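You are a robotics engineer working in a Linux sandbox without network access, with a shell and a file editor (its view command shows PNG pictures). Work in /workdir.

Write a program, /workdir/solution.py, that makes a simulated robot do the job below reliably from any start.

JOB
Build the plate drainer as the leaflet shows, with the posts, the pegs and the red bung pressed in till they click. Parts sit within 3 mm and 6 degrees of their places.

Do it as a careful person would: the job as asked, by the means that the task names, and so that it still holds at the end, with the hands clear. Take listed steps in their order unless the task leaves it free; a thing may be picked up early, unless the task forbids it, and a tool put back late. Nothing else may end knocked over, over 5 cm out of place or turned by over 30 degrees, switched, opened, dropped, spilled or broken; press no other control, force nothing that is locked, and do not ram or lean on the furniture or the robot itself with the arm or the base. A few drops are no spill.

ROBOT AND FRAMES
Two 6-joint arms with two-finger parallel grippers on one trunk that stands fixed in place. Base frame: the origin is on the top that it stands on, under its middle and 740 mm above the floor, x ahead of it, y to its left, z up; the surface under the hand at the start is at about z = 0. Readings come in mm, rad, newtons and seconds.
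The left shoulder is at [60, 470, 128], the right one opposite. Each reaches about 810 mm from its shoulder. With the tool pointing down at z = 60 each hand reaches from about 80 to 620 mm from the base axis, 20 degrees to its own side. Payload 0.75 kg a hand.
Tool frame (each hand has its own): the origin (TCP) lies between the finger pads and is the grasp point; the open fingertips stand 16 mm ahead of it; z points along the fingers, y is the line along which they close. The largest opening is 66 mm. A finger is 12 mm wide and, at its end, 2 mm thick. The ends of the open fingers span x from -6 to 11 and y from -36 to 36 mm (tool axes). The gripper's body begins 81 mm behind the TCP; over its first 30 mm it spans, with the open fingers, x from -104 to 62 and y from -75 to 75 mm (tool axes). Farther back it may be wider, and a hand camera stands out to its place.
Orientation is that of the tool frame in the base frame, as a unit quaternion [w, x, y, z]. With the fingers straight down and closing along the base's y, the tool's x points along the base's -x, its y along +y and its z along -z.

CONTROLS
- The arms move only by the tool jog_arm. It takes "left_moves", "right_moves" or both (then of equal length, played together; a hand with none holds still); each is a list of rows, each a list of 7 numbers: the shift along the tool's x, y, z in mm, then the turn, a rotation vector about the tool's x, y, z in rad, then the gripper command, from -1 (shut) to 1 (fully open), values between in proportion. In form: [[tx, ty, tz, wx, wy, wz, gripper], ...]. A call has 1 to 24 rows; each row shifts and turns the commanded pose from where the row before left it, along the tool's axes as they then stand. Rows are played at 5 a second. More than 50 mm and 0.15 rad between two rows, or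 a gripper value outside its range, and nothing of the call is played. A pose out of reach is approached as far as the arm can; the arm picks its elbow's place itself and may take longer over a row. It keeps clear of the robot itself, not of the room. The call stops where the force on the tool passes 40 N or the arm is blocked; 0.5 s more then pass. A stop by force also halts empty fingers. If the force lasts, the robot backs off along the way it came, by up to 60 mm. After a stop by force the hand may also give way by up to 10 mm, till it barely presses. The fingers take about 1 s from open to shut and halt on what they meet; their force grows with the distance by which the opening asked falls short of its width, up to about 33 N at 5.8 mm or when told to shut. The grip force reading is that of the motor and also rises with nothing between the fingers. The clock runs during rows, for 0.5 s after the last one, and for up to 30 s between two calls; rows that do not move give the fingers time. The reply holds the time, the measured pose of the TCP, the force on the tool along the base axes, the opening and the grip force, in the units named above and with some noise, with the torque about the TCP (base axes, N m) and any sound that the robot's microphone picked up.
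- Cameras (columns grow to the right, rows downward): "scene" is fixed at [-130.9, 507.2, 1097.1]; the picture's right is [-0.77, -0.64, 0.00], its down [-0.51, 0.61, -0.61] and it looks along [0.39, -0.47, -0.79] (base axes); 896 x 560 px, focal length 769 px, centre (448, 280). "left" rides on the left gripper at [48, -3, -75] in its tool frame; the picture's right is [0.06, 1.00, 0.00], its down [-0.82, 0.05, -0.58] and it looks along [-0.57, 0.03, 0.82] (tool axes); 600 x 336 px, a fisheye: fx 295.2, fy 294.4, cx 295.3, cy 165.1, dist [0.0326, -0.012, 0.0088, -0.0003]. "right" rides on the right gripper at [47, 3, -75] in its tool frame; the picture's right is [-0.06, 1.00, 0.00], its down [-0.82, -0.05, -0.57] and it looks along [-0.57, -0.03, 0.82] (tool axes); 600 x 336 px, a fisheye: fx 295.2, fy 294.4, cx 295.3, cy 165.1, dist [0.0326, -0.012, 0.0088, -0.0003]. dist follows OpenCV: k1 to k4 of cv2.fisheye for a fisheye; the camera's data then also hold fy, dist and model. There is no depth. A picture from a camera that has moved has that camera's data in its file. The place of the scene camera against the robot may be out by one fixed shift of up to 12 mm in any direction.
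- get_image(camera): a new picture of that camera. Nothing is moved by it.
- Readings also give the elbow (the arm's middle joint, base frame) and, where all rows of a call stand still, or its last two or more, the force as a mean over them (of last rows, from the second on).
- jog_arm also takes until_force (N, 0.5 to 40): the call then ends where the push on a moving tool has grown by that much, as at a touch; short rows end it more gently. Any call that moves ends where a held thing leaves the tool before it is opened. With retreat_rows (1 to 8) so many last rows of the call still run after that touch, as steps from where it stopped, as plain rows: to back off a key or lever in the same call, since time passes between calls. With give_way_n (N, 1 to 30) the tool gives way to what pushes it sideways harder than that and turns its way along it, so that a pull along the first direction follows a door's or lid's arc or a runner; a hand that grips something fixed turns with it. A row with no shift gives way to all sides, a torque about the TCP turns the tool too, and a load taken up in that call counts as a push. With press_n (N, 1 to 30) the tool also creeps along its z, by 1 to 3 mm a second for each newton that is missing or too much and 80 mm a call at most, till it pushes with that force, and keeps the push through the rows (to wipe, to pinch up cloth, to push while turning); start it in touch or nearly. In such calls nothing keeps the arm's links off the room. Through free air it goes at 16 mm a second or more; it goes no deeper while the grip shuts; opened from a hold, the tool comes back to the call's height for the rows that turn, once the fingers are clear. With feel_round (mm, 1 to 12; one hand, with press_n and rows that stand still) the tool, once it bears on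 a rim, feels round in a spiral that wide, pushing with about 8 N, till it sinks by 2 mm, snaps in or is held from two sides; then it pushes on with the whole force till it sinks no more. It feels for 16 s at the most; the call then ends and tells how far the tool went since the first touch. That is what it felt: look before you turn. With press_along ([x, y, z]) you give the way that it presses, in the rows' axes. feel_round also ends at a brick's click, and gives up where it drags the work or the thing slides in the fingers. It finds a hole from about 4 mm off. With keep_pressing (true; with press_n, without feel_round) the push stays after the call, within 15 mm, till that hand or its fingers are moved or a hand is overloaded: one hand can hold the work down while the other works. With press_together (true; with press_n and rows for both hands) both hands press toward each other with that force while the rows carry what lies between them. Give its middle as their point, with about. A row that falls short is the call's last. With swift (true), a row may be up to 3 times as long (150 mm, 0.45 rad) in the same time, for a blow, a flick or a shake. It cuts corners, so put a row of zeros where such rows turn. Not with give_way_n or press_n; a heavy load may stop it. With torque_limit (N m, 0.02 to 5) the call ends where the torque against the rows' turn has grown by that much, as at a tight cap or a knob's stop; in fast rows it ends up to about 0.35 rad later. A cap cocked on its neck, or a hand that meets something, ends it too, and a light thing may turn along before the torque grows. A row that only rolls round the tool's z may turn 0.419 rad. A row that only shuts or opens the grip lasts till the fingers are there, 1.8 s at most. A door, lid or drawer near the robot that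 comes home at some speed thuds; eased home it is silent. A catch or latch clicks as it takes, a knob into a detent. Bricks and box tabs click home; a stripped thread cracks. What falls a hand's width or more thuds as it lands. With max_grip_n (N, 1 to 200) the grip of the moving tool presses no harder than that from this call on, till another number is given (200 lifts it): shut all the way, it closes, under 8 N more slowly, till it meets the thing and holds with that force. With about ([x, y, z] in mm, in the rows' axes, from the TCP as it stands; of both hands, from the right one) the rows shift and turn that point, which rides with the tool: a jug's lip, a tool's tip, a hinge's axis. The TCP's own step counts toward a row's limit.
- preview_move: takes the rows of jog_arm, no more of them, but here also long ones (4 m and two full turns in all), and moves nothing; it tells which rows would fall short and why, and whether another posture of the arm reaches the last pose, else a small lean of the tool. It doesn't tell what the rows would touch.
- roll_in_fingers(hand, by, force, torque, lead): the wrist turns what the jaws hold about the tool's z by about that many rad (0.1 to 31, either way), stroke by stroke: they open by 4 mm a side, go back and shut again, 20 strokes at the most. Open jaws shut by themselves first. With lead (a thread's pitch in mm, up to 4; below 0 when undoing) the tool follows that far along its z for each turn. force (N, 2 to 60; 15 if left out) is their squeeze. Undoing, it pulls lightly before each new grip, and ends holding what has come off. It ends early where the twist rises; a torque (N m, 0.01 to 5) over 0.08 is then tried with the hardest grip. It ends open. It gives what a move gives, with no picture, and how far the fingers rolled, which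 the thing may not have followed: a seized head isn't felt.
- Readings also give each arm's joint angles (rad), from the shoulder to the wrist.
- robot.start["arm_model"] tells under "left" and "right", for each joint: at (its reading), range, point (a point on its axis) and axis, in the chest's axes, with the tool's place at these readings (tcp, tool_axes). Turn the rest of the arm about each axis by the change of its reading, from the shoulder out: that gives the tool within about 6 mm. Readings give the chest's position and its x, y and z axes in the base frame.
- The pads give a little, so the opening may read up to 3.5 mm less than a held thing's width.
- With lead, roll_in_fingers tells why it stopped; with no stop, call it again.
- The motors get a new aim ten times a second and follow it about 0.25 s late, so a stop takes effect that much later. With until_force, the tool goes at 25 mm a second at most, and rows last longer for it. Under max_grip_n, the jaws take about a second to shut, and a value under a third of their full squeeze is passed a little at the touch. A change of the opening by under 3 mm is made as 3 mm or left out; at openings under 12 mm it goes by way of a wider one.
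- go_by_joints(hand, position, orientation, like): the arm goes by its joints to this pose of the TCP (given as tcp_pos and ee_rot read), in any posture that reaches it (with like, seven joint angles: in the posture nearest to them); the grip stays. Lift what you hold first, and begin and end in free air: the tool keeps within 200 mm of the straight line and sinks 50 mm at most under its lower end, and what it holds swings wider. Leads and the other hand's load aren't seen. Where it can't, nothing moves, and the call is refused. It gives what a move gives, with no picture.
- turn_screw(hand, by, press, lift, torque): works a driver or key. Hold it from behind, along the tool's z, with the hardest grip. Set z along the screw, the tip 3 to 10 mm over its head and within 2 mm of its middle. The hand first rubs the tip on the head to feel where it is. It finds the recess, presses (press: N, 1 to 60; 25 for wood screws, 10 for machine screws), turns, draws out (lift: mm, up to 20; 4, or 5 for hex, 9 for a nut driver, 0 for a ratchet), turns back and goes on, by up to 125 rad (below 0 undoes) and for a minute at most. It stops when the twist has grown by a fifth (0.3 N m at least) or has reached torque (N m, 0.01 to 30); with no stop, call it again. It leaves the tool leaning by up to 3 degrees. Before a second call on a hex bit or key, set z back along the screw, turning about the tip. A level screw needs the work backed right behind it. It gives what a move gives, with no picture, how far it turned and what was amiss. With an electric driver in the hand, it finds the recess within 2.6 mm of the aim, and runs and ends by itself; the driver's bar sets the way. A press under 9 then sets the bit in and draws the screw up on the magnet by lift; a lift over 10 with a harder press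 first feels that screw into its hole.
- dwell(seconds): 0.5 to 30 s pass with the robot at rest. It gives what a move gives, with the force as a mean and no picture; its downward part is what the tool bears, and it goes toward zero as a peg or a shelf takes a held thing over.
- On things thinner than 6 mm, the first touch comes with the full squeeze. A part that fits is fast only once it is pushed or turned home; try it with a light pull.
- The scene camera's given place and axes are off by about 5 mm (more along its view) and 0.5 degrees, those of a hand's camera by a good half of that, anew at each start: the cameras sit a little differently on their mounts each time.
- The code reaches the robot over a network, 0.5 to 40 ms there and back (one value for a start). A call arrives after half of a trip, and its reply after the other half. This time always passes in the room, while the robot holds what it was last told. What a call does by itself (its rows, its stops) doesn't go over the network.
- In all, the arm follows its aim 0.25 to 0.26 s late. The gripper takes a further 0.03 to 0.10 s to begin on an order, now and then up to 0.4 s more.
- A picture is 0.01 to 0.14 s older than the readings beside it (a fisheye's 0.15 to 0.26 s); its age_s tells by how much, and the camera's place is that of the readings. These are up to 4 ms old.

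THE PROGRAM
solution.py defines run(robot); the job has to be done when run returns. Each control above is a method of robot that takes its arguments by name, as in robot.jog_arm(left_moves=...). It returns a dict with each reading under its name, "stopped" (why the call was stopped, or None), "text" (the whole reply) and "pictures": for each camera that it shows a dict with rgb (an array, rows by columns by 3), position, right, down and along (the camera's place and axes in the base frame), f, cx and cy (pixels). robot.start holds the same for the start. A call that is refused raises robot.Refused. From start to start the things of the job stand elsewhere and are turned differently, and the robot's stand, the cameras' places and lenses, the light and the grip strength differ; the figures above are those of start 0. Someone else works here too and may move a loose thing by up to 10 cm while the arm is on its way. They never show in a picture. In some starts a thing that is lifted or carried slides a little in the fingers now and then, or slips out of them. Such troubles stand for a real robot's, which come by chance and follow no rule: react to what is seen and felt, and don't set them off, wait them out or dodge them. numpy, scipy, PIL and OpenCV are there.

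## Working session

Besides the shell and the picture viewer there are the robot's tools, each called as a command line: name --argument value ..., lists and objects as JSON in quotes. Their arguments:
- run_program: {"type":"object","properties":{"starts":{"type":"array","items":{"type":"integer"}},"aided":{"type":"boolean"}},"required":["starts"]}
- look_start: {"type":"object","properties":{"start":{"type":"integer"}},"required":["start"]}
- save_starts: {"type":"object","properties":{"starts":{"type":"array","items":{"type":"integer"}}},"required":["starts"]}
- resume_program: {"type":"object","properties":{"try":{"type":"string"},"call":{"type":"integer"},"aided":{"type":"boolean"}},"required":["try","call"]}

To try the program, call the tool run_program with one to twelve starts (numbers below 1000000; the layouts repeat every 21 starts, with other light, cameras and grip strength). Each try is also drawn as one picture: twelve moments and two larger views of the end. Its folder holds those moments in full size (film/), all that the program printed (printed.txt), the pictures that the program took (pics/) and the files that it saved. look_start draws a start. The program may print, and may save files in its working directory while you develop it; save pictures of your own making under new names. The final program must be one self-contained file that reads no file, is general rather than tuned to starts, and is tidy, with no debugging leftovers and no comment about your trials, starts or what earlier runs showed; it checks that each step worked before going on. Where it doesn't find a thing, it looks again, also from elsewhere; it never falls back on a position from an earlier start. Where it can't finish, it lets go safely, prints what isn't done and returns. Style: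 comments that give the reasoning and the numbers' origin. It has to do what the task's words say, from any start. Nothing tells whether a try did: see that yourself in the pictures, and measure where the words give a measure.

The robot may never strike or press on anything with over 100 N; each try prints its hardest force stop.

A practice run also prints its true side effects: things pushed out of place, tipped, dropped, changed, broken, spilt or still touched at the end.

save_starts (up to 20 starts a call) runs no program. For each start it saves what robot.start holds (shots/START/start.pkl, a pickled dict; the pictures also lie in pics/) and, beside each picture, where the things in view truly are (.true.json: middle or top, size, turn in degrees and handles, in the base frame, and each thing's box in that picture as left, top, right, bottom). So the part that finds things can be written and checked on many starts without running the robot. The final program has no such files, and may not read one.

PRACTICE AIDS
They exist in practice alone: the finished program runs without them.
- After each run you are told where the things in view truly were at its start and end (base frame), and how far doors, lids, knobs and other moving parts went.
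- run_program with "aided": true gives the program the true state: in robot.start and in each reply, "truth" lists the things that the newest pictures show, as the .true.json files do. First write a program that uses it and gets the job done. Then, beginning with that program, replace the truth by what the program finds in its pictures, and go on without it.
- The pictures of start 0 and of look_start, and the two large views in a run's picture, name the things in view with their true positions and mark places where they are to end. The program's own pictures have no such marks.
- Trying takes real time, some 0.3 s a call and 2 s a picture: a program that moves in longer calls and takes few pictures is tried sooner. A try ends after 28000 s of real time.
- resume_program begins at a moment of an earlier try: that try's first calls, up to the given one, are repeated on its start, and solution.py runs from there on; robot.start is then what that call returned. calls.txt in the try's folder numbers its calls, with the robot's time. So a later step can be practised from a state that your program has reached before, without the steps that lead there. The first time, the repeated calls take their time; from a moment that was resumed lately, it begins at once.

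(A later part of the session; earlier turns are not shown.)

```bash
cd /workdir && cat src/30_photo.py src/32_match.py src/35_hand.py
```

```text
# ---------------------------------------------------------------------------------------------
# Pictures: the lens, edges and paints.
# ---------------------------------------------------------------------------------------------

def climb(draws, scores, sizes, stages):
    """Hill climbing by random steps. Returns several distinct leaders, the best first.

    `sizes` tells how far a unit of each coordinate moves the shape. A stage names the coarseness
    for `scores`, how far to scatter the leaders, how far apart to keep them and how many.
    """
    random = np.random.default_rng(0)
    for coarseness, scatter, apart, count in stages:
        if scatter:
            more = np.repeat(draws, 1200 // len(draws), 0)
            draws = np.vstack([draws, more + random.normal(size=more.shape) * np.minimum(scatter / sizes, 0.6)])
        draws, leaders = draws[np.argsort(-scores(draws, coarseness))], []
        while len(draws) and len(leaders) < count:
            leaders.append(draws[0])
            draws = draws[np.linalg.norm((draws - draws[0]) * sizes, axis=1) > apart]
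        draws = np.array(leaders)
    return draws


class Photo:
    def __init__(self, picture):
        self.focal = np.array([picture["f"], picture["fy"]], np.float32)
        self.centre = np.array([picture["cx"], picture["cy"]], np.float32)
        self.bend = np.array(picture["dist"], np.float32)
        self.rgb = cv2.GaussianBlur(np.asarray(picture["rgb"], np.float32), (0, 0), 0.6)
        self.size = np.array(self.rgb.shape[1::-1])
        self.cover([])

    def bent(self, angle):
        """OpenCV's fisheye model: the factor by which the lens stretches an angle off its axis."""
        a, k = np.minimum(angle, 1.4) ** 2, self.bend
        return 1 + a * (k[0] + a * (k[1] + a * (k[2] + a * k[3])))

    def project(self, points):
        off = np.sqrt(points[..., 0] ** 2 + points[..., 1] ** 2) + 1e-9
        angle = np.arctan2(off, points[..., 2])
        scale = angle * self.bent(angle) / off
        return np.stack([points[..., i] * scale * self.focal[i] + self.centre[i] for i in (0, 1)], -1)

    def cells(self, turns, shifts, points, scale, low, high):
        """For many poses at once: the rows and columns of some points in a window of a scaled-down map."""
        seen = np.float32(turns) @ np.float32(points).T + np.float32(shifts[..., None])
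        at = (self.project(seen.transpose(0, 2, 1)) + 0.5) / scale
        return tuple(np.clip(at[..., i] - np.float32(low[i]), 0, int(high[i] - low[i] - 1)).astype(int) for i in (1, 0))

    def rays(self, pixels):
        flat = (np.asarray(pixels, float) - self.centre) / self.focal
        angle = off = np.linalg.norm(flat, axis=-1, keepdims=True) + 1e-9
        for _ in range(6):
            angle = off / self.bent(angle)
        return np.concatenate([flat * np.sin(angle) / off, np.cos(angle)], -1)

    def cover(self, bodies):
        """Rule out the picture's border and, with the same margin, all that lies behind some convex bodies."""
        self.clear = np.pad(np.ones(self.size[::-1] - 6, np.uint8), 3)
        for corners in bodies:
            i, j = np.triu_indices(len(corners), 1)
            share = np.linspace(0, 1, 7)[:, None, None]
            pixels = self.project(corners[i] * share + corners[j] * (1 - share)).reshape(-1, 2)
            hull = cv2.convexHull(pixels.round().astype(np.int32))
            cv2.fillConvexPoly(self.clear, hull, 0)
            cv2.polylines(self.clear, [hull], True, 0, 6)

    def shows(self, pixels):
        at = np.clip(pixels.round().astype(int), 0, self.size - 1)
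        return self.clear[at[..., 1], at[..., 0]] > 0

    @staticmethod
    def hidden(points, others):
        """Which points lie behind one of some (shape, pose) pairs, all in the camera's frame."""
        hidden, sight = np.zeros(len(points), bool), unit(points)
        for other, place in others:
            middle = moved(place, other.middle)
            near = middle @ middle - np.maximum(sight @ middle, 0) ** 2 < (other.radius + 1) ** 2
            if near.any():
                back = inverse(place)
                hidden[near] |= other.hides(back[:3, 3], moved(back, points[near]), 1.0, 4.0)
        return hidden

    def edges(self, shape, place, others=()):
        """The shape's edge points in view: points, pixels, normals in the picture, cues."""
        eye = inverse(place)[:3, 3]
        point, tangent, side, cue = shape.facing(eye)
        seen = moved(place, point)
        pixel = self.project(seen)
        keep = np.flatnonzero(self.shows(pixel))
        keep = keep[~shape.hides(eye, point[keep], -0.2, 3.5)]
        keep = keep[~self.hidden(seen[keep], others)]
        point, pixel = point[keep], pixel[keep]
        along = unit(self.project(moved(place, point + 0.1 * tangent[keep])) - pixel)
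        normal = along[:, ::-1] * (1, -1)
        inward = dots(normal, self.project(moved(place, point + 0.1 * side[keep])) - pixel)
        return point, pixel, normal * np.where(inward < 0, -1, 1)[:, None], cue[keep]

    def slopes(self, place, point):
        """How each point's pixel moves with a nudge of the shape: points x 2 x 6."""
        pixel = self.project(moved(place, point))
        by_shift = np.stack([self.project(moved(place, point + 0.01 * e)) - pixel for e in (X, Y, Z)], 2) / 0.01
        return np.concatenate([by_shift, np.cross(point[:, None], by_shift)], 2)

    def promise(self, shape, place, others, alike):
        """The information on a shape's pose to be hoped for; edges before things coloured `alike` give little."""
        point, _, normal, _ = self.edges(shape, place, others)
        rows = np.einsum("ni,nij->nj", normal, self.slopes(place, point))
        return (rows.T * np.where(self.hidden(5 * moved(place, point), alike), 0.1, 1)) @ rows

    @staticmethod
    def contrast(slope, level, weights):
        """Contrast per pixel, and the cosine between the change of colour and a cue's weights."""
        change = slope / level
        return np.sqrt(dots(slope, slope)) / level.mean(-1), dots(change, weights) / np.sqrt(dots(change, change) + 1e-12)

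    @staticmethod
    def suits(agree, cue):
        """An edge counts only where the colour changes the way that its cue expects."""
        return np.clip(5 * agree + (cue == ANY), 0, 1)

    def crossings(self, pixel, normal, cue, reach):
        """Along each normal: where edges cross it (px) and how clear each is (0 to 1)."""
        steps = np.arange(-reach - 1, reach + 1.01, 0.5)
        if not len(pixel):
            return np.zeros((2, 0, 1))
        line = pixel[:, None] + normal[:, None] * steps[:, None]
        profile = 0
        for aside in (-1.2, 0, 1.2):
            at = (line + aside * (normal[:, ::-1] * (1, -1))[:, None]).astype(np.float32)
            profile = profile + cv2.remap(self.rgb, at, None, cv2.INTER_CUBIC, borderMode=cv2.BORDER_REPLICATE) / 3
        slope = profile[:, 2:] - profile[:, :-2]
        clear, agree = self.contrast(slope, cv2.blur(profile, (9, 1))[:, 1:-1] + 25, CUES[cue][:, None])
        clear = clear * self.suits(agree, cue[:, None]) * self.shows(line[:, 1:-1])
        size = np.linalg.norm(slope, axis=2)
        before, here, after = size[:, :-2], size[:, 1:-1], size[:, 2:]
        peak = (here > before) & (here >= after)
        where = steps[2:-2] + 0.25 * peak * (before - after) / np.minimum(before - 2 * here + after, -1e-6)
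        clear = clear[:, 1:-1] ** 2
        # The cameras' grain gives contrasts of about 0.02 a pixel; a plain edge gives 0.1 or more.
        return where, peak * clear / (clear + 0.06 ** 2)

    def edge_layers(self, low, high, cue):
        """For a window of the picture at half size, and 12 directions: the edges that suit a cue."""
        window = np.s_[2 * low[1]:2 * high[1], 2 * low[0]:2 * high[0]]
        small = cv2.resize(self.rgb[window], None, fx=0.5, fy=0.5, interpolation=cv2.INTER_AREA)
        level = cv2.blur(small, (3, 3)) + 25
        dx, dy = (cv2.Sobel(small, -1, *d, scale=1 / 8) for d in ((1, 0), (0, 1)))
        angles = np.arange(6, dtype=np.float32)[:, None, None, None] * np.pi / 6
        size, agree = self.contrast(dx * np.cos(angles) + dy * np.sin(angles), level, CUES[cue].astype(np.float32))
        layers = np.concatenate([size * self.suits(agree, cue), size * self.suits(-agree, cue)])
        layers *= (layers > 0.88 * layers.max(0)) * self.clear[window][::2, ::2]
        return layers ** 2 / (layers ** 2 + 0.08 ** 2)

    @staticmethod
    def nearness(layer, blur):
        """How near each pixel is to an edge. Clutter has edges everywhere, so the local mean is taken off."""
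        disc = cv2.getStructuringElement(cv2.MORPH_ELLIPSE, (2 * blur - 1,) * 2)
        layer = cv2.GaussianBlur(cv2.dilate(layer, disc), (0, 0), 0.7 * blur)
        return layer - 0.7 * cv2.blur(layer, (8 * blur + 5,) * 2)

    @property
    def tints(self):
        """Logarithms of blue over red, of green over their mean, and of brightness."""
        red, green, blue = np.log(np.maximum(self.rgb, 0) + 4).transpose(2, 0, 1)
        return np.dstack([blue - red, green - (red + blue) / 2, green])

    def against(self, wood):
        """The tints less those of the wood, which takes out the camera's colour cast and exposure."""
        tints = self.tints
        unlike = abs(tints[..., 0] - wood[0]) + (self.clear == 0)
        return tints - np.r_[wood, np.median(tints[unlike <= max(0.1, np.percentile(unlike, 5)), 2])]

    def stain(self, paint, wood, alike):
        """At half size: 1 where a paint shows, 0 where not, 0.4 where things coloured `alike` leave it open."""
        tints = self.against(wood).astype(np.float32)
        mask = cv2.inRange(tints, *paint) > 0
        if paint == WHITE:      # white wire differs from pale plastic only by being thin and brighter
            mask &= cv2.morphologyEx(tints[..., 2], cv2.MORPH_TOPHAT, np.ones((13, 13))) > 0.12
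        mask = cv2.dilate(np.float32(mask), np.ones((4, 4)))[1::2, 1::2]
        explained = np.zeros_like(mask)
        explained[mask > 0] = self.hidden(3000 * self.rays(2 * np.argwhere(mask)[:, ::-1] + 0.5), alike)
        return np.where(self.clear[::2, ::2], mask * (1 - 0.6 * cv2.dilate(explained, np.ones((5, 5)))), 0.4)

    def scan(self, table, bodies, halo, wood, swing):
        """Rough places on the table, as (score, pose), at which some points fall on their paints.

        `bodies` maps paints to points; the `halo` points lie round them and should miss the paints.
        """
        tints, random, eye = self.against(wood).astype(np.float32), np.random.default_rng(0), inverse(table)
        maps, draws = [], []
        for paint, points in bodies.items():
            mask = cv2.inRange(tints, *paint) // 255 * self.clear
            layer = cv2.dilate(mask, np.ones((3, 3))).astype(np.float32)
            maps.append({blur: (cv2.GaussianBlur(layer, (0, 0), blur) - 0.5) * self.clear for blur in (1, 2)})
            # A draw supposes that a painted pixel shows one of the points, at a random heading.
            rays = self.rays(np.argwhere(mask)[:, ::-1]) @ eye[:3, :3].T
            rays = rays[rays[:, 2] < -eye[2, 3] / 800]
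            if len(rays) < 12:
                return []
            ray, point, yaw = random.choice(rays, 6000), random.choice(points, 6000), random.uniform(-swing, swing, 6000)
            hit = eye[:3, 3] + ray * ((point[:, 2] - eye[2, 3]) / ray[:, 2])[:, None]
            draws.append(np.c_[(hit - Rotation.from_rotvec(np.outer(yaw, Z)).apply(point))[:, :2] / 100, yaw])
        samples = [random.choice(points, 48) for points in bodies.values()]

        def pixels(draws, points):
            turns = table[:3, :3] @ Rotation.from_rotvec(np.outer(draws[:, 2], Z)).as_matrix()
            return self.cells(turns, moved(table, draws * (100, 100, 0)), points, 1, (0, 0), self.size)

        def scores(draws, blur):
            around = pixels(draws, halo)
            return np.mean([layers[blur][pixels(draws, points)].mean(1) - 0.6 * layers[blur][around].mean(1)
                            for layers, points in zip(maps, samples)], 0) - (abs(wrap(draws[:, 2])) > swing)

        sizes = np.array([100, 100, np.hypot(halo[:, 0], halo[:, 1]).mean()])
        best = climb(np.vstack(draws), scores, sizes, [(2, 0, 25, 30), (2, 12, 25, 15), (1, 5, 25, 8), (1, 2, 30, 4)])
        return [(score, on_table(100 * x, 100 * y, yaw)) for score, (x, y, yaw) in zip(scores(best, 1), best)]


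# ---------------------------------------------------------------------------------------------
# Matching a shape to the edges in one or more pictures. One picture leaves some directions
# open, in which a stray edge is easily taken for the right one; a second picture rules that out.
# ---------------------------------------------------------------------------------------------

class View:
    """A shape as it should show in a picture: at a guessed pose, maybe behind other (shape, pose) pairs."""

    def __init__(self, photo, shape, guess, others=()):
        self.photo, self.shape, self.guess, self.others = photo, shape, guess, others
        self.points, self.pixels, self.normals, self.cues = photo.edges(shape, guess, others)

    def scorer(self, margin):
        """A function that tells, for many nudges at once, how near each of some points comes to an edge."""
        photo, some = self.photo, np.random.default_rng(0).permutation(len(self.points))[:160]
        cues, directions = self.cues[some], np.round(np.arctan2(*self.normals[some, ::-1].T) * 6 / np.pi).astype(int) % 12
        low, high = np.clip([self.pixels.min(0) - margin, self.pixels.max(0) + margin], 0, photo.size).astype(int) // 2
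        layers = {cue: photo.edge_layers(low, high, cue) for cue in set(cues)}
        pairs, which = np.unique(np.c_[cues, directions], axis=0, return_inverse=True)
        clear = photo.clear[::2, ::2][low[1]:high[1], low[0]:high[0]]
        maps = {blur: np.array([photo.nearness(layers[cue][i], blur) for cue, i in pairs]) * clear for blur in (1, 2, 3)}

        def nearness(nudges, blur):
            turns = self.guess[:3, :3] @ Rotation.from_rotvec(nudges[:, 3:]).as_matrix()
            rows, columns = photo.cells(turns, moved(self.guess, nudges[:, :3]), self.points[some], 2, low, high)
            return maps[blur][which.ravel(), rows, columns]

        return nearness


class Fit:
    """A view's shape near a pose, with the edges within `reach` px of its points."""

    def __init__(self, view, place, reach):
        self.photo, self.start, self.step = view.photo, place, np.zeros(6)
        points, pixels, normals, cues = self.photo.edges(view.shape, place, view.others)
        self.count, self.rows = len(points), np.einsum("ni,nij->nj", normals, self.photo.slopes(place, points))
        self.where, self.clear = self.photo.crossings(pixels, normals, cues, reach)
        # Shade on a rounded edge shifts it by some 0.3 mm, which from close by is a pixel or more.
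        self.shade = 0.3 * self.photo.focal[0] / np.linalg.norm(moved(place, points), axis=1)
        self.astray = six_of(inverse(view.guess) @ place)
        self.support = self.information = self.pull = None

    def pair(self, width):
        """Give each point the clearest edge within about `width` px, and sum up what these tell."""
        miss = self.where - (self.rows @ self.step)[:, None]
        weights = self.clear * np.exp(-0.5 * (miss / np.hypot(width, self.shade)[:, None]) ** 2)
        best = np.arange(self.count), weights.argmax(1)
        # Neighbouring points share their errors, so each counts as good to 1.1 px only.
        weighed = self.rows.T * weights[best] / (max(1.1, width) ** 2 + 2 * self.shade ** 2)
        self.information, self.pull = weighed @ self.rows, weighed @ self.where[best]
        self.support = weights[best].sum() / max(self.count, 1)

    @property
    def place(self):
        return self.start @ nudge(self.step)

    @property
    def merit(self):
        """Log odds against chance, which gives a support of up to 0.35. Some six points count as one."""
        return 0.38 * self.count * (self.support - 0.35)


def settle(views, hold, nudges, reach):
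    """Pull a shape onto the edges near it in all views, held by the inverse covariance of the guesses."""
    places = [view.guess @ nudge(six) for view, six in zip(views, nudges.reshape(-1, 6))]
    for span in (reach, 3.0, 2.5):
        fits = [Fit(view, place, span) for view, place in zip(views, places)]
        for width in np.geomspace(span * 0.6, max(0.6, span / 6), 6):
            for fit in fits:
                fit.pair(width)
            pull = np.concatenate([fit.pull for fit in fits]) - hold @ np.concatenate([fit.astray for fit in fits])
            steps = np.linalg.solve(block_diag(*(fit.information for fit in fits)) + hold, pull)
            for fit, step in zip(fits, steps.reshape(-1, 6)):
                fit.step = step
        places = [fit.place for fit in fits]
    return fits


def match(views, doubt):
    """One fit for each view; `doubt` is the joint covariance of the guesses. If these are
    too unsure for the nearest edges to be trusted, random poses are scored first."""
    root, hold, still = np.linalg.cholesky(doubt), np.linalg.inv(doubt), np.zeros(len(doubt))
    slopes = block_diag(*(view.photo.slopes(view.guess, view.points).reshape(-1, 6) for view in views)) @ root
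    sizes, ways = np.linalg.eigh(2 * slopes.T @ slopes / len(slopes))
    # The independent ways to err that matter, and by how many px each moves the shape.
    sizes, ways = np.sqrt(sizes[sizes > 0.25]), root @ ways[:, sizes > 0.25]
    if not (sizes > 2.5).any():
        return settle(views, hold, still, 6.0)
    scorers = [view.scorer(4 * np.linalg.norm(sizes) + 24) for view in views]

    def scores(draws, blur):
        nearness = [scorer(nudges, blur) for scorer, nudges in zip(scorers, np.hsplit(draws @ ways.T, len(views)))]
        return np.hstack(nearness).mean(1) - 0.002 * dots(draws, draws)

    def odds(fits):
        # The guess is mostly right, but things do get knocked: its errors have long tails.
        astray = np.concatenate([fit.astray + fit.step for fit in fits])
        return sum(fit.merit for fit in fits) - 6 * np.log1p(astray @ hold @ astray / 6)

    best = climb(1.2 * np.random.default_rng(0).normal(size=(4000, len(sizes))), scores, sizes,
                 [(3, 0, 7.5, 25), (3, 4.0, 7.5, 15), (2, 2.5, 5, 8), (1, 1.5, 2.5, 5), (1, 0.8, 2.5, 3)])
    return max((settle(views, hold, nudges, 5.0) for nudges in [still, *best @ ways.T]), key=odds)

# ---------------------------------------------------------------------------------------------
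# The gripper, in the tool's frame. A finger's points are given from the plane of its pad.
# ---------------------------------------------------------------------------------------------

OPEN = 66.0
PAD_X, TIP_Z = 3.5, 16.0        # the middle of the fingertips' ends
# Two convex bodies that together cover a finger as its camera sees it: blade and knuckle.
FINGER_BODIES = [
    np.array([(8.5, 0, 16), (-1, 0, 16), (8.8, 2.5, 16), (21, 32, -47), (-28, 7.5, -57), (-22, 45, -57), (15, 8, -57)]),
    np.array([(x, y, z) for y in (6, 26) for x, z in ((29, -52), (26, -46), (18, -46), (24, -62), (10, -70))])]


def finger_outline(gap):
    """The three edges of each fingertip that stand out dark against the room."""
    s, to_camera = Shape(), np.array([0.5, 0, -0.9])
    for side in (1, -1):
        mirror, pad = np.array([1, side, 1]), side * gap / 2 * Y
        for a, b, inward in (((8.8, 3.1, 14.9), (14.9, 18, -16.9), -Z), ((7.8, -0.1, 15.9), (-0.7, -0.1, 15.9), Y),
                             ((-0.7, -0.1, 15.9), (-20.7, 5.5, -36.9), Y)):
            s.add(*s.between(a * mirror + pad, b * mirror + pad, 1.5), to_camera, -to_camera - inward * mirror, 0, DARK)
    return s


@cache
def hand_balls(gap):
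    """Balls (x, y, z, radius) that fill the gripper, for keeping it off things."""
    balls = []
    for z in (14.5, 12, 9, 5, 0, -7, -16, -27, -40, -54):
        back = TIP_Z - z
        inner, outer = 0.1 * max(back - 10, 0), 2.5 + 0.42 * back
        radius, half = (outer - inner) / 2, 4.5 + 0.34 * back
        for x in np.linspace(radius - half, half - radius, max(2, int(half / radius) + 1)):
            balls += [(x + PAD_X - 0.03 * back, side * (gap / 2 + inner + radius), z, radius) for side in (1, -1)]
    balls += [(x, y, -94, 15) for x in (-12, 12) for y in range(-60, 61, 15)]           # the fingers' slide
    balls += [(0, 0, z, 34) for z in (-115, -145, -175, -200)]                           # motor and wrist
    balls += [(50, 0, -80, 15), (34, 0, -95, 15)]                                        # camera
    balls += [(-50, 0, -140, 22), (-82, 0, -116, 28), (-90, 0, -140, 30)]                # bracket
    return np.array(balls)
```

```bash
cd /workdir && cat src/40_parts.py
```

```text
# ---------------------------------------------------------------------------------------------
# The kit. Dimensions were measured on close-up pictures. Each part's origin is the middle of
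# its foot. The base's x runs from the drain to the caddy, its y toward the pegs.
# ---------------------------------------------------------------------------------------------

FLOOR = 6.0                                                     # the base's inner floor
HOOP_XS = [-96.0 + 26 * i for i in range(6)]
LEG, HOOP_TOP = 45.0, 93.0                                      # half the span; the top bar's axis
PEG_SOCKETS = [(70.0, 48.0), (108.0, 48.0)]
CORNERS = [(-134.0, 84.0), (-134.0, -84.0), (134.0, 84.0), (134.0, -84.0)]
DRAIN = (-128.0, 0.0)
FENCE = (90.0, -32.0)


def base_shape():
    s = Shape()
    s.frame(150, 100, 19.7, Z, 1, BLUISH, step=7)
    s.frame(147.1, 97.1, 19.7, Z, -1, BRIGHT, step=7)
    s.frame(150, 100, 0, -Z, 1, BLUISH, step=9)
    s.solid_walls(150, 100, 3, 20)
    s.solid_box((-150, -100, 0), (150, 100, FLOOR))
    s.frame(32.8, 39.8, 21.7, Z, 1, BRIGHT, FENCE)
    s.frame(30.1, 37.1, 21.7, Z, -1, BRIGHT, FENCE)
    s.solid_walls(33, 40, 3, 22, FENCE)
    for x in HOOP_XS[:5]:
        for side in (1, -1):
            s.line((x + 13 + side * 1.15, -55, 11), (x + 13 + side * 1.15, 55, 11), Z, side * X, BRIGHT, 12)
    # Sockets: place, height, outer radius, bore's radius. Each bore has a chamfer 1.1 mm deep.
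    sockets = ([(x, y, 32, 7.4, 2.8) for x in HOOP_XS for y in (LEG, -LEG)] + [(*DRAIN, 16, 11.5, 7.1)]
               + [(*p, 26, 8.4, 4.1) for p in PEG_SOCKETS] + [(*p, 28, 10.5, 6.0) for p in CORNERS])
    for x, y, top, outer, bore in sockets:
        s.ring((x, y, top), outer, (0, 1), (1, 0), BRIGHT)
        s.ring((x, y, top - 1.1), bore, (-1, 1), (-1, 0), BRIGHT, 12)
        s.outline((x, y, FLOOR + 1), (x, y, top - 2), outer, ANY, 6)
        s.solid_bar((x, y, 0), (x, y, top - 1.6), outer)
    return s


def stand_shape():
    """The wooden stand that the hoops and the divider come in; its origin is under the hoops."""
    s = Shape()
    s.box(106.2, 56.2, 0, 32, ANY, (-14.7, 0), 7)
    for side in (1, -1):
        s.box(2.6, 26.9, 32, 52, ANY, (-105 + side * 5.3, 0))
    return s


def block_shape():
    """The wooden block that the posts and the pegs come in."""
    s = Shape()
    s.box(65, 38, 0, 23, ANY)
    return s


def hoop_shape():
    s, bend = Shape(), np.linspace(0, np.pi / 2, 5)
    half = np.vstack([(0, LEG + 0.2, 0), (0, LEG - 17.8, HOOP_TOP - 18) + 18 * np.c_[0 * bend, np.cos(bend), np.sin(bend)]])
    wire = np.vstack([half, half[::-1] * (1, -1, 1)])
    for a, b in zip(wire, wire[1:]):
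        s.outline(a, b, 2.3, ANY)
        s.solid_bar(a, b, 2.5)
    for side in (1, -1):
        s.ring((0, side * (LEG + 0.2), 0), 2.1, (0, -1), (1, 0), ANY, 8)
    return s


def divider_shape():
    s, half = Shape(), np.array([(0, 25.3, 0), (0, 25.3, 82.5), (0, 13.1, 97.9)])
    rim = np.vstack([half, half[::-1] * (1, -1, 1), half[:1]])
    for a, b in zip(rim, rim[1:]):
        for side in (1, -1):
            s.line(a + side * 1.9 * X, b + side * 1.9 * X, side * X, np.cross(b - a, X), YELLOWISH, 3)
    for y, z in ((25.3, 82.5), (21.2, 87.6), (17.2, 92.8), (13.1, 97.9)):
        s.solid_box((-1.9, -y, 0), (1.9, y, z))
    return s


def caddy_shape():
    s = Shape()
    s.frame(28.8, 35.8, 84.7, Z, 1, GREENISH, step=3)
    s.frame(26.2, 33.2, 84.7, Z, -1, BRIGHT, step=3)
    s.frame(28.8, 35.8, 0, -Z, 1, GREENISH, step=4)
    s.upright_edges(28.8, 35.8, 1, 84, GREENISH)
    s.solid_walls(28.8, 35.8, 2.6, 84.7)
    s.solid_box((-28.8, -35.8, 0), (28.8, 35.8, 3))
    return s


def post_shape():
    s = Shape()
    s.drum(5.9, 0, 18, ANY, (1, 0), 3)          # spigot
    s.drum(7.95, 18, 88, ANY)
    s.drum(3.9, 88, 110, ANY, (0, 1), 3)        # pin
    return s


def peg_shape():
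    s = Shape()
    s.drum(4, 0, 18, TEALISH, (1, 0), 3)        # spigot
    s.drum(6.05, 18, 112, TEALISH, (1, 0))
    s.drum(8.4, 112, 122.5, TEALISH, (1, 1), 3)
    s.ring(126 * Z, 5, (0, 1), (1, 1), TEALISH, 12)
    s.solid_bar(122 * Z, 126 * Z, 5)
    return s


def bung_shape():
    s = Shape()
    s.drum(6.9, 0, 6.8, REDDISH, (1, 0), 2)     # plug
    s.drum(11, 6.8, 10, REDDISH, (1, 1), 1.5)   # flange
    s.drum(6.5, 10, 24, REDDISH, (0, 1), 3)     # knob
    return s


def rail_shape(half, cue):
    s, neck = Shape(), half - 7.8
    for side in (1, -1):
        eye = side * half * X
        for z, way in ((9.7, 1), (0, -1)):
            s.line((-neck, side * 6.15, z), (neck, side * 6.15, z), way * Z, side * Y, cue)
            s.ring(eye + z * Z, 9.85, (0, way), (1, 0), cue, 24, lambda out: out[:, 0] * side > -0.7)
        s.ring(eye + 9.7 * Z, 5.85, (0, 1), (-1, 1), cue)
        s.ring(eye + 8.3 * Z, 4.3, (-1, 1), (-1, 0), cue)
        s.outline(eye + Z, eye + 9 * Z, 9.85, cue, 3)
        s.solid_bar(eye, eye + 9.7 * Z, 9.85)
    s.solid_box((-neck, -6.15, 0), (neck, 6.15, 9.7))
    return s


def leaflet_shape():
    """A board 433 by 300 mm that leans back by 27 degrees; its origin is under its lower edge."""
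    s, up = Shape(), np.array([138.0, 0, 267])
    face = np.cross(up, Y)
    for a, b, out in ((-216 * Y, 216 * Y, -up), (up - 216 * Y, up + 216 * Y, up), (216 * Y, up + 216 * Y, Y),
                      (-216 * Y, up - 216 * Y, -Y)):
        s.line(a, b, face, unit(out) - 5 * unit(face), BRIGHT, 9)
    for share in np.linspace(0, 1, 15)[1:]:
        s.solid_box((up[0] * share - 5, -216, 0), (200, 216, up[2] * share))
    return s


def room_shape():
    """The table's far right corner, and the walls that stand 10 mm beyond its edges."""
    s = Shape()
    s.line((-560, 0, 0), (-10, 0, 0), Z, -5 * Z - Y, YELLOWISH, 9)
    s.line((0, 10, 0), (0, 900, 0), Z, -5 * Z + X, YELLOWISH, 9)
    s.solid_box((10, -2000, 0), (2000, 2000, 2000))
    s.solid_box((-2000, -2000, 0), (2000, -10, 2000))
    return s


def trunk_shape():
    """The camera's mast and the feet of both arms, in the base frame."""
    s = Shape()
    s.solid_bar(0 * Z, 75 * Z, 58)
    s.solid_bar(0 * Z, 900 * Z, 32)
    for side in (1, -1):
        foot = np.array([60, side * 470, 0])
        s.solid_bar(foot, foot + 20 * Z, 112)
        s.solid_bar(foot, foot + 85 * Z, 75)
    return s


class Grasp:
    """A way to hold a part: `point` lies between the pads, `depth` mm from their ends."""

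    def __init__(self, point, depth, width, yaw=0.0, pitch=0.0, roll=0.0, cost=0.0, spare=12.0, frame=IDENTITY):
        self.tool = frame @ pose(point, pointing(yaw, pitch, roll)) @ shift(-PAD_X, 0, depth - TIP_Z)
        self.width, self.cost = width, cost + (abs(pitch) + abs(roll)) / 30
        # Room for an error of some millimetres, but the fingers stay slim between neighbours.
        self.opening = min(width + spare, OPEN)


# Paints: the lowest and highest tints (see Photo.tints) against the table's wood, with a margin
# for shade and glare.
GREY = (0.2, -0.15, -1.2), (0.7, 0.1, 0.8)
BLACK = (0.16, -0.15, -3.0), (0.7, 0.1, -0.25)
WHITE = (0.15, -0.15, 0.1), (0.7, 0.1, 3.0)
BLUE = (0.62, -0.25, -3.0), (3.0, 0.1, 3.0)
TEAL = (0.5, 0.12, -3.0), (3.0, 0.55, 3.0)
GREEN = (-0.1, 0.28, -3.0), (0.65, 3.0, 3.0)
YELLOW = (-3.0, 0.15, -3.0), (-0.3, 3.0, 3.0)
RED = (-3.0, -3.0, -3.0), (0.2, -0.22, 3.0)


class Kind:
    """A sort of thing.

    turns: how many ways round it looks the same. tips: the points that must meet its seat.
    grasps: holds good enough to fit it. offers: more holds, good only for bringing it nearer.
    rests: (axis, degrees) for each way that it may lie on the table, as a turn from upright.
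    pinches: (point, direction, width) where fingers can shut on it however it has fallen.
    presses: where the shut fingers bear on it, if it has to click. berth: extra room to give it.
    play: how far along its x and y it may miss its seat and still go in.
    slender: it skids or swings in the fingers if it is pushed against its seat's rim.
    """

    def __init__(self, name, shape, paint=None, turns=1, tips=((0, 0, 0),), grasps=(), offers=(), pinches=(),
                 presses=(), rests=(), berth=0.0, play=(1.4, 1.4), slender=False):
        self.name, self.shape, self.paint, self.tips = name, shape, paint, np.array(tips, float)
        self.berth, self.play, self.slender = berth, play, slender
        self.turns = [spin(Z, 2 * np.pi * i / turns) for i in range(turns)]
        self.grasps, self.offers, self.pinches, self.presses = list(grasps), list(offers), list(pinches), list(presses)
        self.rests = [shape.resting(spin(axis, degrees * DEG)) for axis, degrees in rests]
        # A thing stands by itself if its foot is at least a third as wide as it is high.
        size = np.ptp(shape.bounds, axis=0)
        self.stands = 3 * size[:2].min() > size[2]
        # The turns by right angles about its middle that change its box by less than 30 mm.
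        self.overturns = [shift(*shape.middle) @ pose(axes=axes) @ shift(*-shape.middle)
                          for axes in Rotation.create_group("O").as_matrix() if (abs(axes @ size) < size + 30).all()]
        # Points that show the paint: a little inside the edges, and low enough to have table behind.
        points = shape.samples[shape.samples[:, 2] < 130, :3]
        self.painted = 0.95 * points + 0.05 * shape.middle


def tip_down(height, pitch, width):
    """A hold on an upright axis with the fingertips' lowest corner at a given height."""
    return Grasp((height + 4.75 * np.sin(pitch * DEG)) * Z, 0, width, pitch=pitch, spare=10)


def rail_kind(name, half, cue, paint):
    grasps = [Grasp((x * half, 0, 5), 3.2 - abs(pitch) / 16, 12.3, pitch=pitch, cost=abs(x) * 4)
              for x in (0, -0.25, 0.25, -0.5, 0.5) for pitch in (0, 12, 24, 36, -15, -30)]
    # Leaning sideways, the fingers pinch it across its corners: for a rail by a wall or far off.
    offers = [Grasp((x * half, 0, 5.2), 1.5 - abs(pitch) / 12, 13.5, 0, pitch, roll, abs(x) * 2, 6)
              for x in (0, -0.6, 0.6) for pitch in (0, 20, -20, 38) for roll in (14, -14, 26, -26)]
    pinches = [((x * half, 0, 4.85), way, width) for x in (0, 0.35, 0.7) for way, width in ((Y, 12.3), (Z, 9.7))]
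    return Kind(name, rail_shape(half, cue), paint, 2, [(half, 0, 0), (-half, 0, 0)], grasps, offers, pinches,
                rests=[(X, 0), (X, 90)])


BASE = Kind("base", base_shape(), GREY)
STAND = Kind("stand", stand_shape())
BLOCK = Kind("block", block_shape())
LEAFLET = Kind("leaflet", leaflet_shape(), WHITE, berth=6)
ROOM = Kind("room", room_shape(), WHITE, berth=6)
TRUNK = Kind("trunk", trunk_shape(), BLACK, berth=6)
BUNG = Kind("bung", bung_shape(), RED, 24, grasps=[tip_down(13.5, pitch, 13) for pitch in (0, 12, 24)],
            offers=[tip_down(13.5, pitch, 13) for pitch in (36, 48)],
            pinches=[(19 * Z, Y, 13), (8.4 * Z, Y, 22)],
            presses=[tip_down(10.5, pitch, 13) for pitch in (0, 12, 24)], rests=[(X, angle) for angle in (0, 59, 108, 180)])
PEG = Kind("peg", peg_shape(), TEAL, 24,
           grasps=[Grasp(z * Z, 12, 12, pitch=pitch) for z, pitch in ((80, 0), (76, 12), (66, 22), (90, 42))]
           + [Grasp(117 * Z, 7, 16.8, pitch=pitch, cost=1.5) for pitch in (0, 15, 30)],
           pinches=[(z * Z, Y, 12) for z in (30, 60, 95)],
           presses=[tip_down(126, pitch, 0) for pitch in (0, 10)], rests=[(X, 88.6)])
POST = Kind("post", post_shape(), None, 24,
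            grasps=[Grasp(z * Z, 12, 16, pitch=pitch) for z, pitch in ((70, 0), (70, 12), (70, 24), (70, 36), (52, 44))],
            pinches=[(z * Z, Y, 16) for z in (28, 52, 78)],
            presses=[tip_down(88.5, pitch, 7.8) for pitch in (0, 12, 24, 36)], rests=[(X, 90)])
# A round wire may be taken from the side as well, which lengthens the arm's reach and shows a leg.
HOOP = Kind("hoop", hoop_shape(), WHITE, 2, [(0, LEG, 0), (0, -LEG, 0)],
            [Grasp((0, y, HOOP_TOP), 9, 5, 90, pitch, side * roll) for y, pitch in ((-18, -4), (-10, -12))
             for roll in (15, 27, 38, 48, 56) for side in (1, -1)],
            [Grasp((0, side * LEG, 58), 10, 5, 90, -side * pitch) for pitch in (55, 70, 85) for side in (1, -1)],
            [(point, rotation(wire * angle * DEG) @ X, 5) for angle in range(0, 180, 30)
             for point, wire in (((0, 15, HOOP_TOP), Y), ((0, LEG, 60), Z), ((0, LEG, 22), Z))],
            rests=[(Y, 90)], slender=True)
# With the hand leaning by some 20 degrees, its camera sights along the divider's edge into the groove.
DIVIDER = Kind("divider", divider_shape(), YELLOW, 2, [(0, 25, 0), (0, -25, 0)],
               [Grasp((0, -6, 90), 4, 3.8, 90, pitch, cost=abs(pitch - 20) / 12) for pitch in (-12, 0, 10, 20, 30)],
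               [Grasp((0, side * 14, 48), 6, 3.8, 90, -side * pitch) for pitch in (55, 70, 85) for side in (1, -1)]
               + [Grasp(48 * Z, 10, 50.6, 0, pitch) for pitch in (60, 75)],
               [(z * Z, Y, 50.6) for z in (15, 48)] + [((0, y, z), X, 3.8) for y, z in ((0, 8), (18, 15), (18, 65), (0, 90))],
               rests=[(Y, 90)], play=(0.6, 1.0), slender=True)
CADDY = Kind("caddy", caddy_shape(), GREEN, 2, [(29, 36, 0), (-29, -36, 0), (29, -36, 0), (-29, 36, 0)],
             [Grasp((0, -12, 72), 8, 58, 90, pitch) for pitch in (0, -12, 15, -25, 30)]
             + [Grasp((side * 27.5, -16, 77), 8, 2.6, 90, pitch, cost=0.8) for side in (1, -1) for pitch in (0, -12, 15, 30)]
             + [Grasp((-8, side * 34.5, 77), 8, 2.6, 0, pitch, cost=0.9) for side in (1, -1) for pitch in (0, -12, 15, 30)],
             pinches=[((0, y, z), X, 58) for y in (0, 22) for z in (14, 42, 70)]
             + [((x, 34.5, 83.5), Y, 2.6) for x in (-13, 13)] + [((27.5, y, 83.5), X, 2.6) for y in (-20, 20)],
             rests=[(X, 0), (X, 90), (Y, 90), (X, 180)])
LONG_RAIL = rail_kind("long rail", 134, BLUISH, BLUE)
SHORT_RAIL = rail_kind("short rail", 84, DARK, BLACK)

KIT = {BUNG: 1, HOOP: 6, PEG: 2, CADDY: 1, DIVIDER: 1, POST: 4, LONG_RAIL: 2, SHORT_RAIL: 2}
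# How the parts come, nearest to the base first.
PACKED = {STAND: [(HOOP, shift(75 - 30 * i, 0, 4)) for i in range(6)] + [(DIVIDER, shift(-105, 0, 32))],
          BLOCK: [(PEG, shift(x, 20, 5)) for x in (0, 45)]
                 + [(POST, shift(x, y, 5)) for x, y in ((-45, 20), (-45, -20), (0, -20), (45, -20))]}
```

```bash
cd /workdir && cat src/55_arm.py
```

```text
# ---------------------------------------------------------------------------------------------
# An arm: its kinematics, the errors of these, and moves that allow for the joints' friction.
# ---------------------------------------------------------------------------------------------

class Trouble(Exception):
    """A step did not work out; the caller may try it another way."""


class Missing(Trouble):
    """A thing was looked for everywhere in vain."""


class Chain:
    """The arm as robot.start describes it: six revolute joints."""

    JOINTS = [0, 1, 3, 4, 5, 6]     # the third entry of the readings is no joint

    def __init__(self, start, side):
        model, chest = start["arm_model"][side], pose(start["chest position"])
        self.home, self.limits = np.array(model["at"])[self.JOINTS], np.array(model["range"])[self.JOINTS]
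        self.axes = unit(np.array(model["axis"])[self.JOINTS])
        self.points = moved(chest, np.array(model["point"])[self.JOINTS])
        self.tool = chest @ pose(model["tcp"], Rotation.from_matrix(np.transpose(model["tool_axes"])).as_matrix())
        self.twists = np.zeros((6, 4, 4))
        self.twists[:, :3, :3], self.twists[:, :3, 3] = cross(np.eye(3), self.axes[:, None]), cross(self.points, self.axes)
        self.squares = self.twists @ self.twists

    def forward(self, angles):
        """The tool's pose, and each joint's axis and a point on it, by Rodrigues' formula."""
        turn = (angles - self.home)[:, None, None]
        links = IDENTITY + np.sin(turn) * self.twists + (1 - np.cos(turn)) * self.squares
        for i in range(1, 6):
            links[i] = links[i - 1] @ links[i]
        turned = links[:, :3, :3]
        return links[5] @ self.tool, dots(turned, self.axes[:, None]), dots(turned, self.points[:, None]) + links[:, :3, 3]

    def slopes(self, angles):
        """The tool's pose and its Jacobian."""
        tool, axes, points = self.forward(angles)
        return tool, jacobian(tool, axes, points)


def jacobian(tool, axes, points):
    """How each joint shifts and turns the tool, in base axes."""
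    return np.concatenate([cross(axes, tool[:3, 3] - points), axes], 1).T


def pose_error(goal, now):
    return np.concatenate([goal[:3, 3] - now[:3, 3], cv2.Rodrigues(goal[:3, :3] @ now[:3, :3].T)[0].ravel()])


def blend(a, b, share):
    error = pose_error(b, a) * share
    return pose(a[:3, 3] + error[:3], rotation(error[3:]) @ a[:3, :3])


class HandPhoto(Photo):
    def __init__(self, picture, arm):
        super().__init__(picture)
        self.arm = arm
        self.take_at(arm.angles.copy(), arm.gap)

    def take_at(self, angles, gap):
        self.angles = angles
        self.cover([moved(inverse(self.arm.mount), (body + gap / 2 * Y) * (1, side, 1))
                    for body in FINGER_BODIES for side in (1, -1)])

    @property
    def camera(self):
        return self.arm.true_pose(self.angles) @ self.arm.mount


class Arm:
    # What the readings don't know, as standard deviations: where the arm's foot stands, the
    # joints' zeros, the gripper's seat on the wrist, and the sag of shoulder, elbow and wrist.
    ERRORS = np.r_[[5] * 3, [0.6 * DEG] * 3, np.array([3, 3, 3, 4, 4, 4]) * DEG, [0.7] * 3, [0.4 * DEG] * 3,
                   [0.5 * DEG] * 3]
    # How far a joint's command must lead it before it moves (rad), from small reversing steps.
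    SLACK = np.array([1.8, 11.5, 5.5, 1.6, 2.5, 1.8]) * 1e-3
    # With a straighter elbow, friction alone reads as 40 N and stops the move.
    STRAIGHTEST = 0.5
    # Torque (N mm) for each rad that a joint lags, from pressing on the table.
    STIFFNESS = np.array([260, 260, 260, 40, 40, 40]) * 1e3
    # Rows of balls along the upper arm's outer half and along the forearm, as shares of their ends.
    LINKS = np.vstack([np.linspace((0.5, 0.5, 0, 0), (0, 1, 0, 0), 4), np.linspace((0, 0, 1, 0), (0, 0, 0, 1), 8)])

    def __init__(self, robot, side):
        self.robot, self.side, self.chain = robot, side, Chain(robot.start, side)
        self.errors = np.zeros(len(self.ERRORS))
        self.opening, self.clicked, self.grasp, self.last_photo, self.wood = OPEN, False, None, None, None
        self.read(robot.start)
        self.command, self.way = self.angles.copy(), np.zeros(6)
        self.given_mount = self.mount = inverse(self.chain.tool) @ camera_pose(robot.start["pictures"][side])

    def refined(self, angles, measured, rounding):
        """Joint angles that square rounded ones with the tool's measured pose."""
        tool, slopes = self.chain.slopes(angles)
        weighed = slopes.T / np.array([0.12] * 3 + [1e-3] * 3) ** 2
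        return angles + np.linalg.solve(weighed @ slopes + np.eye(6) / rounding ** 2, weighed @ pose_error(measured, tool))

    def read(self, reply):
        w, x, y, z = reply[self.side + "_ee_rot"]
        measured = pose(reply[self.side + "_tcp_pos"], Rotation.from_quat([x, y, z, w]).as_matrix())
        self.angles = self.refined(np.array(reply[self.side + "_joint angles"])[Chain.JOINTS], measured, 6e-4)
        self.gap = reply[self.side + "_finger_gap"]
        self.push = reply.get(self.side + "_mean force", reply[self.side + "_contact_force"])[2]

    def true_frames(self, angles, errors):
        """As Chain.forward, with the errors allowed for."""
        tool, axes, points = self.chain.forward(angles)
        # Sag grows with how far the hand stands out from a joint, here in units of 400 mm.
        out = tool[:3, 3] - 100 * tool[:3, 2] - points
        levers = (out[:, 0] * axes[:, 1] - out[:, 1] * axes[:, 0]) / 400
        bent = angles + errors[6:12]
        bent[[1, 2, 4]] += errors[18:] * levers[[1, 2, 4]]
        tool, axes, points = self.chain.forward(bent)
        foot = nudge(errors[:6])
        foot[:3, 3] += self.chain.points[0] - foot[:3, :3] @ self.chain.points[0]
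        return foot @ tool @ nudge(errors[12:18]), axes @ foot[:3, :3].T, moved(foot, points)

    def true_pose(self, angles):
        return self.true_frames(angles, self.errors)[0]

    def error_slopes(self, angles):
        """How each error nudges the tool, in the tool's frame."""
        back, steps = inverse(self.true_pose(angles)), self.errors + 1e-4 * np.eye(len(self.errors))
        return np.transpose([pose_error(back @ self.true_frames(angles, errors)[0], IDENTITY) for errors in steps]) / 1e-4

    @property
    def place(self):
        return self.true_pose(self.angles)

    def balls(self, angles, in_hand):
        """Balls that fill the arm's links, followed by those given in the tool's frame."""
        tool, axes, points = self.true_frames(angles, self.errors)
        shoulder, elbow, wrist = points[[1, 2, 4]]
        # The upper arm is an L, 300 mm up and 60 mm ahead, with the elbow's motor in its corner.
        corner = shoulder + rotation(-axes[1] * np.arctan(60 / 300)) @ (elbow - shoulder) * 0.98
        links = self.LINKS @ [[*shoulder, 30], [*corner, 50], [*elbow, 46], [*wrist, 32]]
        return np.concatenate([links, moved_balls(tool, in_hand)])

    def posture(self, goal):
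        """Joint angles for a tool pose, elbow up and wrist unflipped, by the nominal geometry."""
        shoulder, elbow, wrist = self.chain.points[[1, 2, 4]]
        upper, fore = np.linalg.norm(elbow - shoulder), np.linalg.norm(wrist - elbow)
        out = goal[:3, 3] - goal[:3, 2] * np.linalg.norm(self.chain.tool[:3, 3] - wrist) - shoulder
        # The true arm may reach some millimetres farther than the nominal one, so that is left to `solve`.
        if not 150 < np.linalg.norm(out) < upper + fore + 12:
            return None

        def arm_angles(v):
            d = min(np.linalg.norm(v), upper + fore - 2)
            rise = np.arcsin(unit(v)[2]) + np.arccos((upper ** 2 + d ** 2 - fore ** 2) / (2 * upper * d))
            bend = np.arccos((d ** 2 - upper ** 2 - fore ** 2) / (2 * upper * fore))
            return np.array([np.arctan2(v[1], v[0]) * self.chain.axes[0, 2], -rise, bend])

        angles = self.chain.home.copy()
        angles[:3] += arm_angles(out) - arm_angles(wrist - shoulder)
        angles[3:5] = 0, self.chain.home[4]
        _, axes, points = self.chain.forward(angles)
        forearm = unit(points[4] - points[2])
        under = np.cross(axes[4], forearm)
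        level = self.chain.home[4] - np.arccos(unit(wrist - elbow) @ self.chain.tool[:3, 2])
        angles[3] = np.arctan2(np.cross(under, goal[:3, 2]) @ axes[3], under @ goal[:3, 2])
        angles[4] = level + np.arccos(np.clip(forearm @ goal[:3, 2], -1, 1))
        tool, axes, _ = self.chain.forward(angles)
        angles[5] = wrap(angles[5] + np.arctan2(np.cross(tool[:3, 0], goal[:3, 0]) @ axes[5], tool[:3, 0] @ goal[:3, 0]))
        return angles

    def solve(self, goal, seed=None):
        """Joint readings at which the tool truly stands at a pose, or None if it is out of reach."""
        angles = self.posture(goal) if seed is None else seed.copy()
        if angles is None:
            return None
        for _ in range(12):
            frames = self.true_frames(angles, self.errors)
            error = pose_error(goal, frames[0])
            if abs(error[:3]).max() < 0.1 and abs(error[3:]).max() < 5e-4:
                return angles
            step = np.linalg.solve(jacobian(*frames) + 1e-9 * np.eye(6), error)
            angles += step / max(1, abs(step).max() / 0.4)
        return None

    def ease(self, angles):
        """How far (rad) a posture is from the joints' ends, a straight elbow and a straight wrist."""
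        if angles is None:
            return -1.0
        ends = np.minimum(angles - self.chain.limits[:, 0], self.chain.limits[:, 1] - angles).min()
        return min(ends - 0.1, angles[2] - self.STRAIGHTEST, angles[4] - 0.25)

    def play(self, commands):
        """Send joint commands as rows of jog_arm, one row each."""
        grip = float(np.clip(2 * self.opening / OPEN - 1, -1, 1))
        for first in range(0, len(commands), 24):
            rows, here = [], self.chain.forward(self.command)[0]
            for command in commands[first:first + 24]:
                there = self.chain.forward(command)[0]
                rows.append([*six_of(inverse(here) @ there).tolist(), grip])
                here, self.command = there, command.copy()
            reply = self.robot.jog_arm(**{self.side + "_moves": rows})
            self.read(reply)
            self.clicked |= "snap" in reply["text"]
            # A row that falls short also ends the call, and the rows after it would start from the wrong place.
            if reply["stopped"] or "out of reach" in reply["text"] or abs(self.angles - self.command).max() > 0.2:
                self.command, self.way = self.angles.copy(), np.zeros(6)
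                raise Trouble(f"the {self.side} arm {reply['stopped'] or 'fell short of its way'}")

    def rows_between(self, first, last, speed):
        """Even steps of the joints that jog_arm accepts: 50 mm and 0.15 rad a row, five a second."""
        count = 1
        while True:
            steps = np.linspace(first, last, count + 1)
            poses = [self.chain.forward(step)[0] for step in steps]
            moves = np.array([pose_error(b, a) for a, b in zip(poses, poses[1:])])
            excess = max(np.linalg.norm(moves[:, :3], axis=1).max() / min(48, speed / 5 + 15),
                         np.linalg.norm(moves[:, 3:], axis=1).max() / 0.145, abs(steps[1] - first).max() / 0.2)
            if excess <= 1:
                return list(steps[1:])
            count = max(count + 1, int(count * excess))

    def lag(self, angles, way):
        """How far the commands lead the joints, which came to a posture going up (1) or down (-1)."""
        tool, _, points = self.chain.forward(angles)
        # The shoulder's friction and sag grow with how far out it holds the hand.
        lever = np.hypot(*(tool[:2, 3] - 100 * tool[:2, 2] - points[1, :2])) / 400
        lag = way * self.SLACK
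        lag[1] = (lag[1] - 0.018) * lever + 0.012
        return lag

    def follow(self, path, speed=200.0):
        """Run through joint postures. Each command leads by the slack in the way its joint goes."""
        before, commands = self.angles.copy(), []
        here, command, way = self.angles.copy(), self.command.copy(), np.zeros(6)
        for posture in path:
            going = abs(posture - here) > 6e-4
            way[going], here[going] = np.sign(posture - here)[going], posture[going]
            goal = np.where(going, posture + self.lag(posture, way), command)
            rows = self.rows_between(command, goal, speed)
            # The motors lag by a good row, so a long run rests for one lest it cut the next corner.
            commands += rows + [goal] * (len(rows) > 1)
            command = goal
        self.play(commands + [command] * (len(rows) == 1))
        # Rows are only steps, so the true command is unknown: infer it from where the joints rest.
        slid = (way != 0) & (abs(self.angles - before) > 1.5e-3)
        self.way[slid] = way[slid]
        in_band = np.clip(self.command, *(self.angles + self.lag(self.angles, np.full(6, w)) for w in (-1, 1)))
        inferred = np.where(slid, self.angles + self.lag(self.angles, self.way), in_band)
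        # Stick and slip scatter the joints by about 4 mrad, and that much is not to be learnt from.
        self.command = inferred + np.clip(0.4 * (self.command - inferred), -0.003, 0.003)

    def line(self, goals, speed=200.0, start=None):
        """The postures along straight lines through tool poses, a row's time apart."""
        angles = self.angles if start is None else start
        here, path = self.true_pose(angles), []
        for goal in goals:
            error = pose_error(goal, here)
            count = int(np.ceil(max(np.linalg.norm(error[:3]) / (speed / 5), np.linalg.norm(error[3:]) / 0.12, 0.1)))
            for i in range(count):
                angles = self.solve(blend(here, goal, (i + 1) / count), angles)
                if self.ease(angles) < -0.09:
                    raise Trouble(f"a way is out of the {self.side} arm's reach")
                path.append(angles)
            here = goal
        return path

    def go(self, *goals, speed=200.0):
        self.follow(self.line(goals, speed), speed)

    def creep(self, goal, points):
        """A small step to a pose that puts the given points of the tool's frame first, tilt last."""
        place, slopes = self.place, self.chain.slopes(self.angles + self.errors[6:12])[1]
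        weights, levers = np.array([3.0, 3.0, 1.2]), moved(place, points) - place[:3, 3]
        rows = [weights[:, None] * (slopes[:3] + np.cross(slopes[3:].T, lever).T) for lever in levers]
        rows = np.vstack(rows + [80 * slopes[3:]])
        wanted = np.r_[(weights * (moved(goal, points) - moved(place, points))).ravel(), 80 * pose_error(goal, place)[3:]]
        damping = np.full(6, 20.0)
        step = np.linalg.solve(rows.T @ rows + np.diag(damping ** 2), rows.T @ wanted)
        # The shoulder jumps by some 8 mrad when it turns back, so it is not asked for less.
        if step[1] * self.way[1] < 0 and abs(step[1]) < 0.008:
            damping[1] = 1e5
            step = np.linalg.solve(rows.T @ rows + np.diag(damping ** 2), rows.T @ wanted)
        self.follow([self.angles + step], 50)

    def prime(self, goal):
        """Have the shoulder turn back now, if a pose needs that, and not in the middle of fine work."""
        angles = self.solve(goal, self.angles)
        if angles is not None and (angles - self.angles)[1] * self.way[1] <= 0:
            self.follow([self.angles + np.sign(angles - self.angles) * (0, 0.005, 0, 0, 0, 0)], 50)

    def bear_down(self, reference, more):
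        """Push down harder by so many newtons, with the tool kept over a reference pose.

        Merely aiming deeper would swing the tool forward, since the wrist follows its command
        while shoulder and elbow lag. So each joint is led by the torque that it has to add.
        """
        slopes, astray = self.chain.slopes(self.angles)[1], pose_error(reference, self.place) * (1, 1, 0, 1, 1, 1)
        command = self.command + 0.5 * np.linalg.solve(slopes, astray) - more * slopes[2] / self.STIFFNESS
        self.play(self.rows_between(self.command, command, 40) + [command] * 2)

    def relieve(self, reference):
        """Take the load off the tool, or the hand would drop as the fingers move."""
        for _ in range(3):
            if self.push > 6:
                self.bear_down(reference, 3 - self.push)

    def open_to(self, opening):
        self.opening = opening
        self.play([self.command] * 2)

    def photograph(self):
        picture = self.robot.get_image(camera=self.side)["pictures"][self.side]
        # A resting arm creeps toward its command, so the picture's own pose is the newest reading.
        self.angles = self.refined(self.angles, camera_pose(picture) @ inverse(self.given_mount), 3e-3)
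        photo = HandPhoto(picture, self)
        if self.wood is None:
            # An arm's first picture is mostly table, and nearly all the rest is bluer than that.
            tints = photo.tints[photo.clear > 0]
            blueness = np.percentile(tints[:, 0], 25)
            self.wood = blueness, np.median(tints[abs(tints[:, 0] - blueness) < 0.05, 1])
        self.last_photo = photo
        return photo

    def imagine(self, angles, gap):
        """A stand-in for the picture that another posture would give."""
        photo = copy.copy(self.last_photo)
        photo.take_at(angles, gap)
        return photo

    def find_fingers(self):
        """The camera sits some millimetres off its given place: measure that on the fingertips."""
        view = View(Photo(self.robot.start["pictures"][self.side]), finger_outline(self.gap), inverse(self.mount))
        fit = match([view], spread(2.5, 0.4))[0]
        if fit.support > 0.6:
            self.mount = inverse(fit.place)


def camera_pose(picture):
    axes = np.transpose([picture["right"], picture["down"], picture["along"]])
    return pose(picture["position"], Rotation.from_matrix(axes).as_matrix())
```

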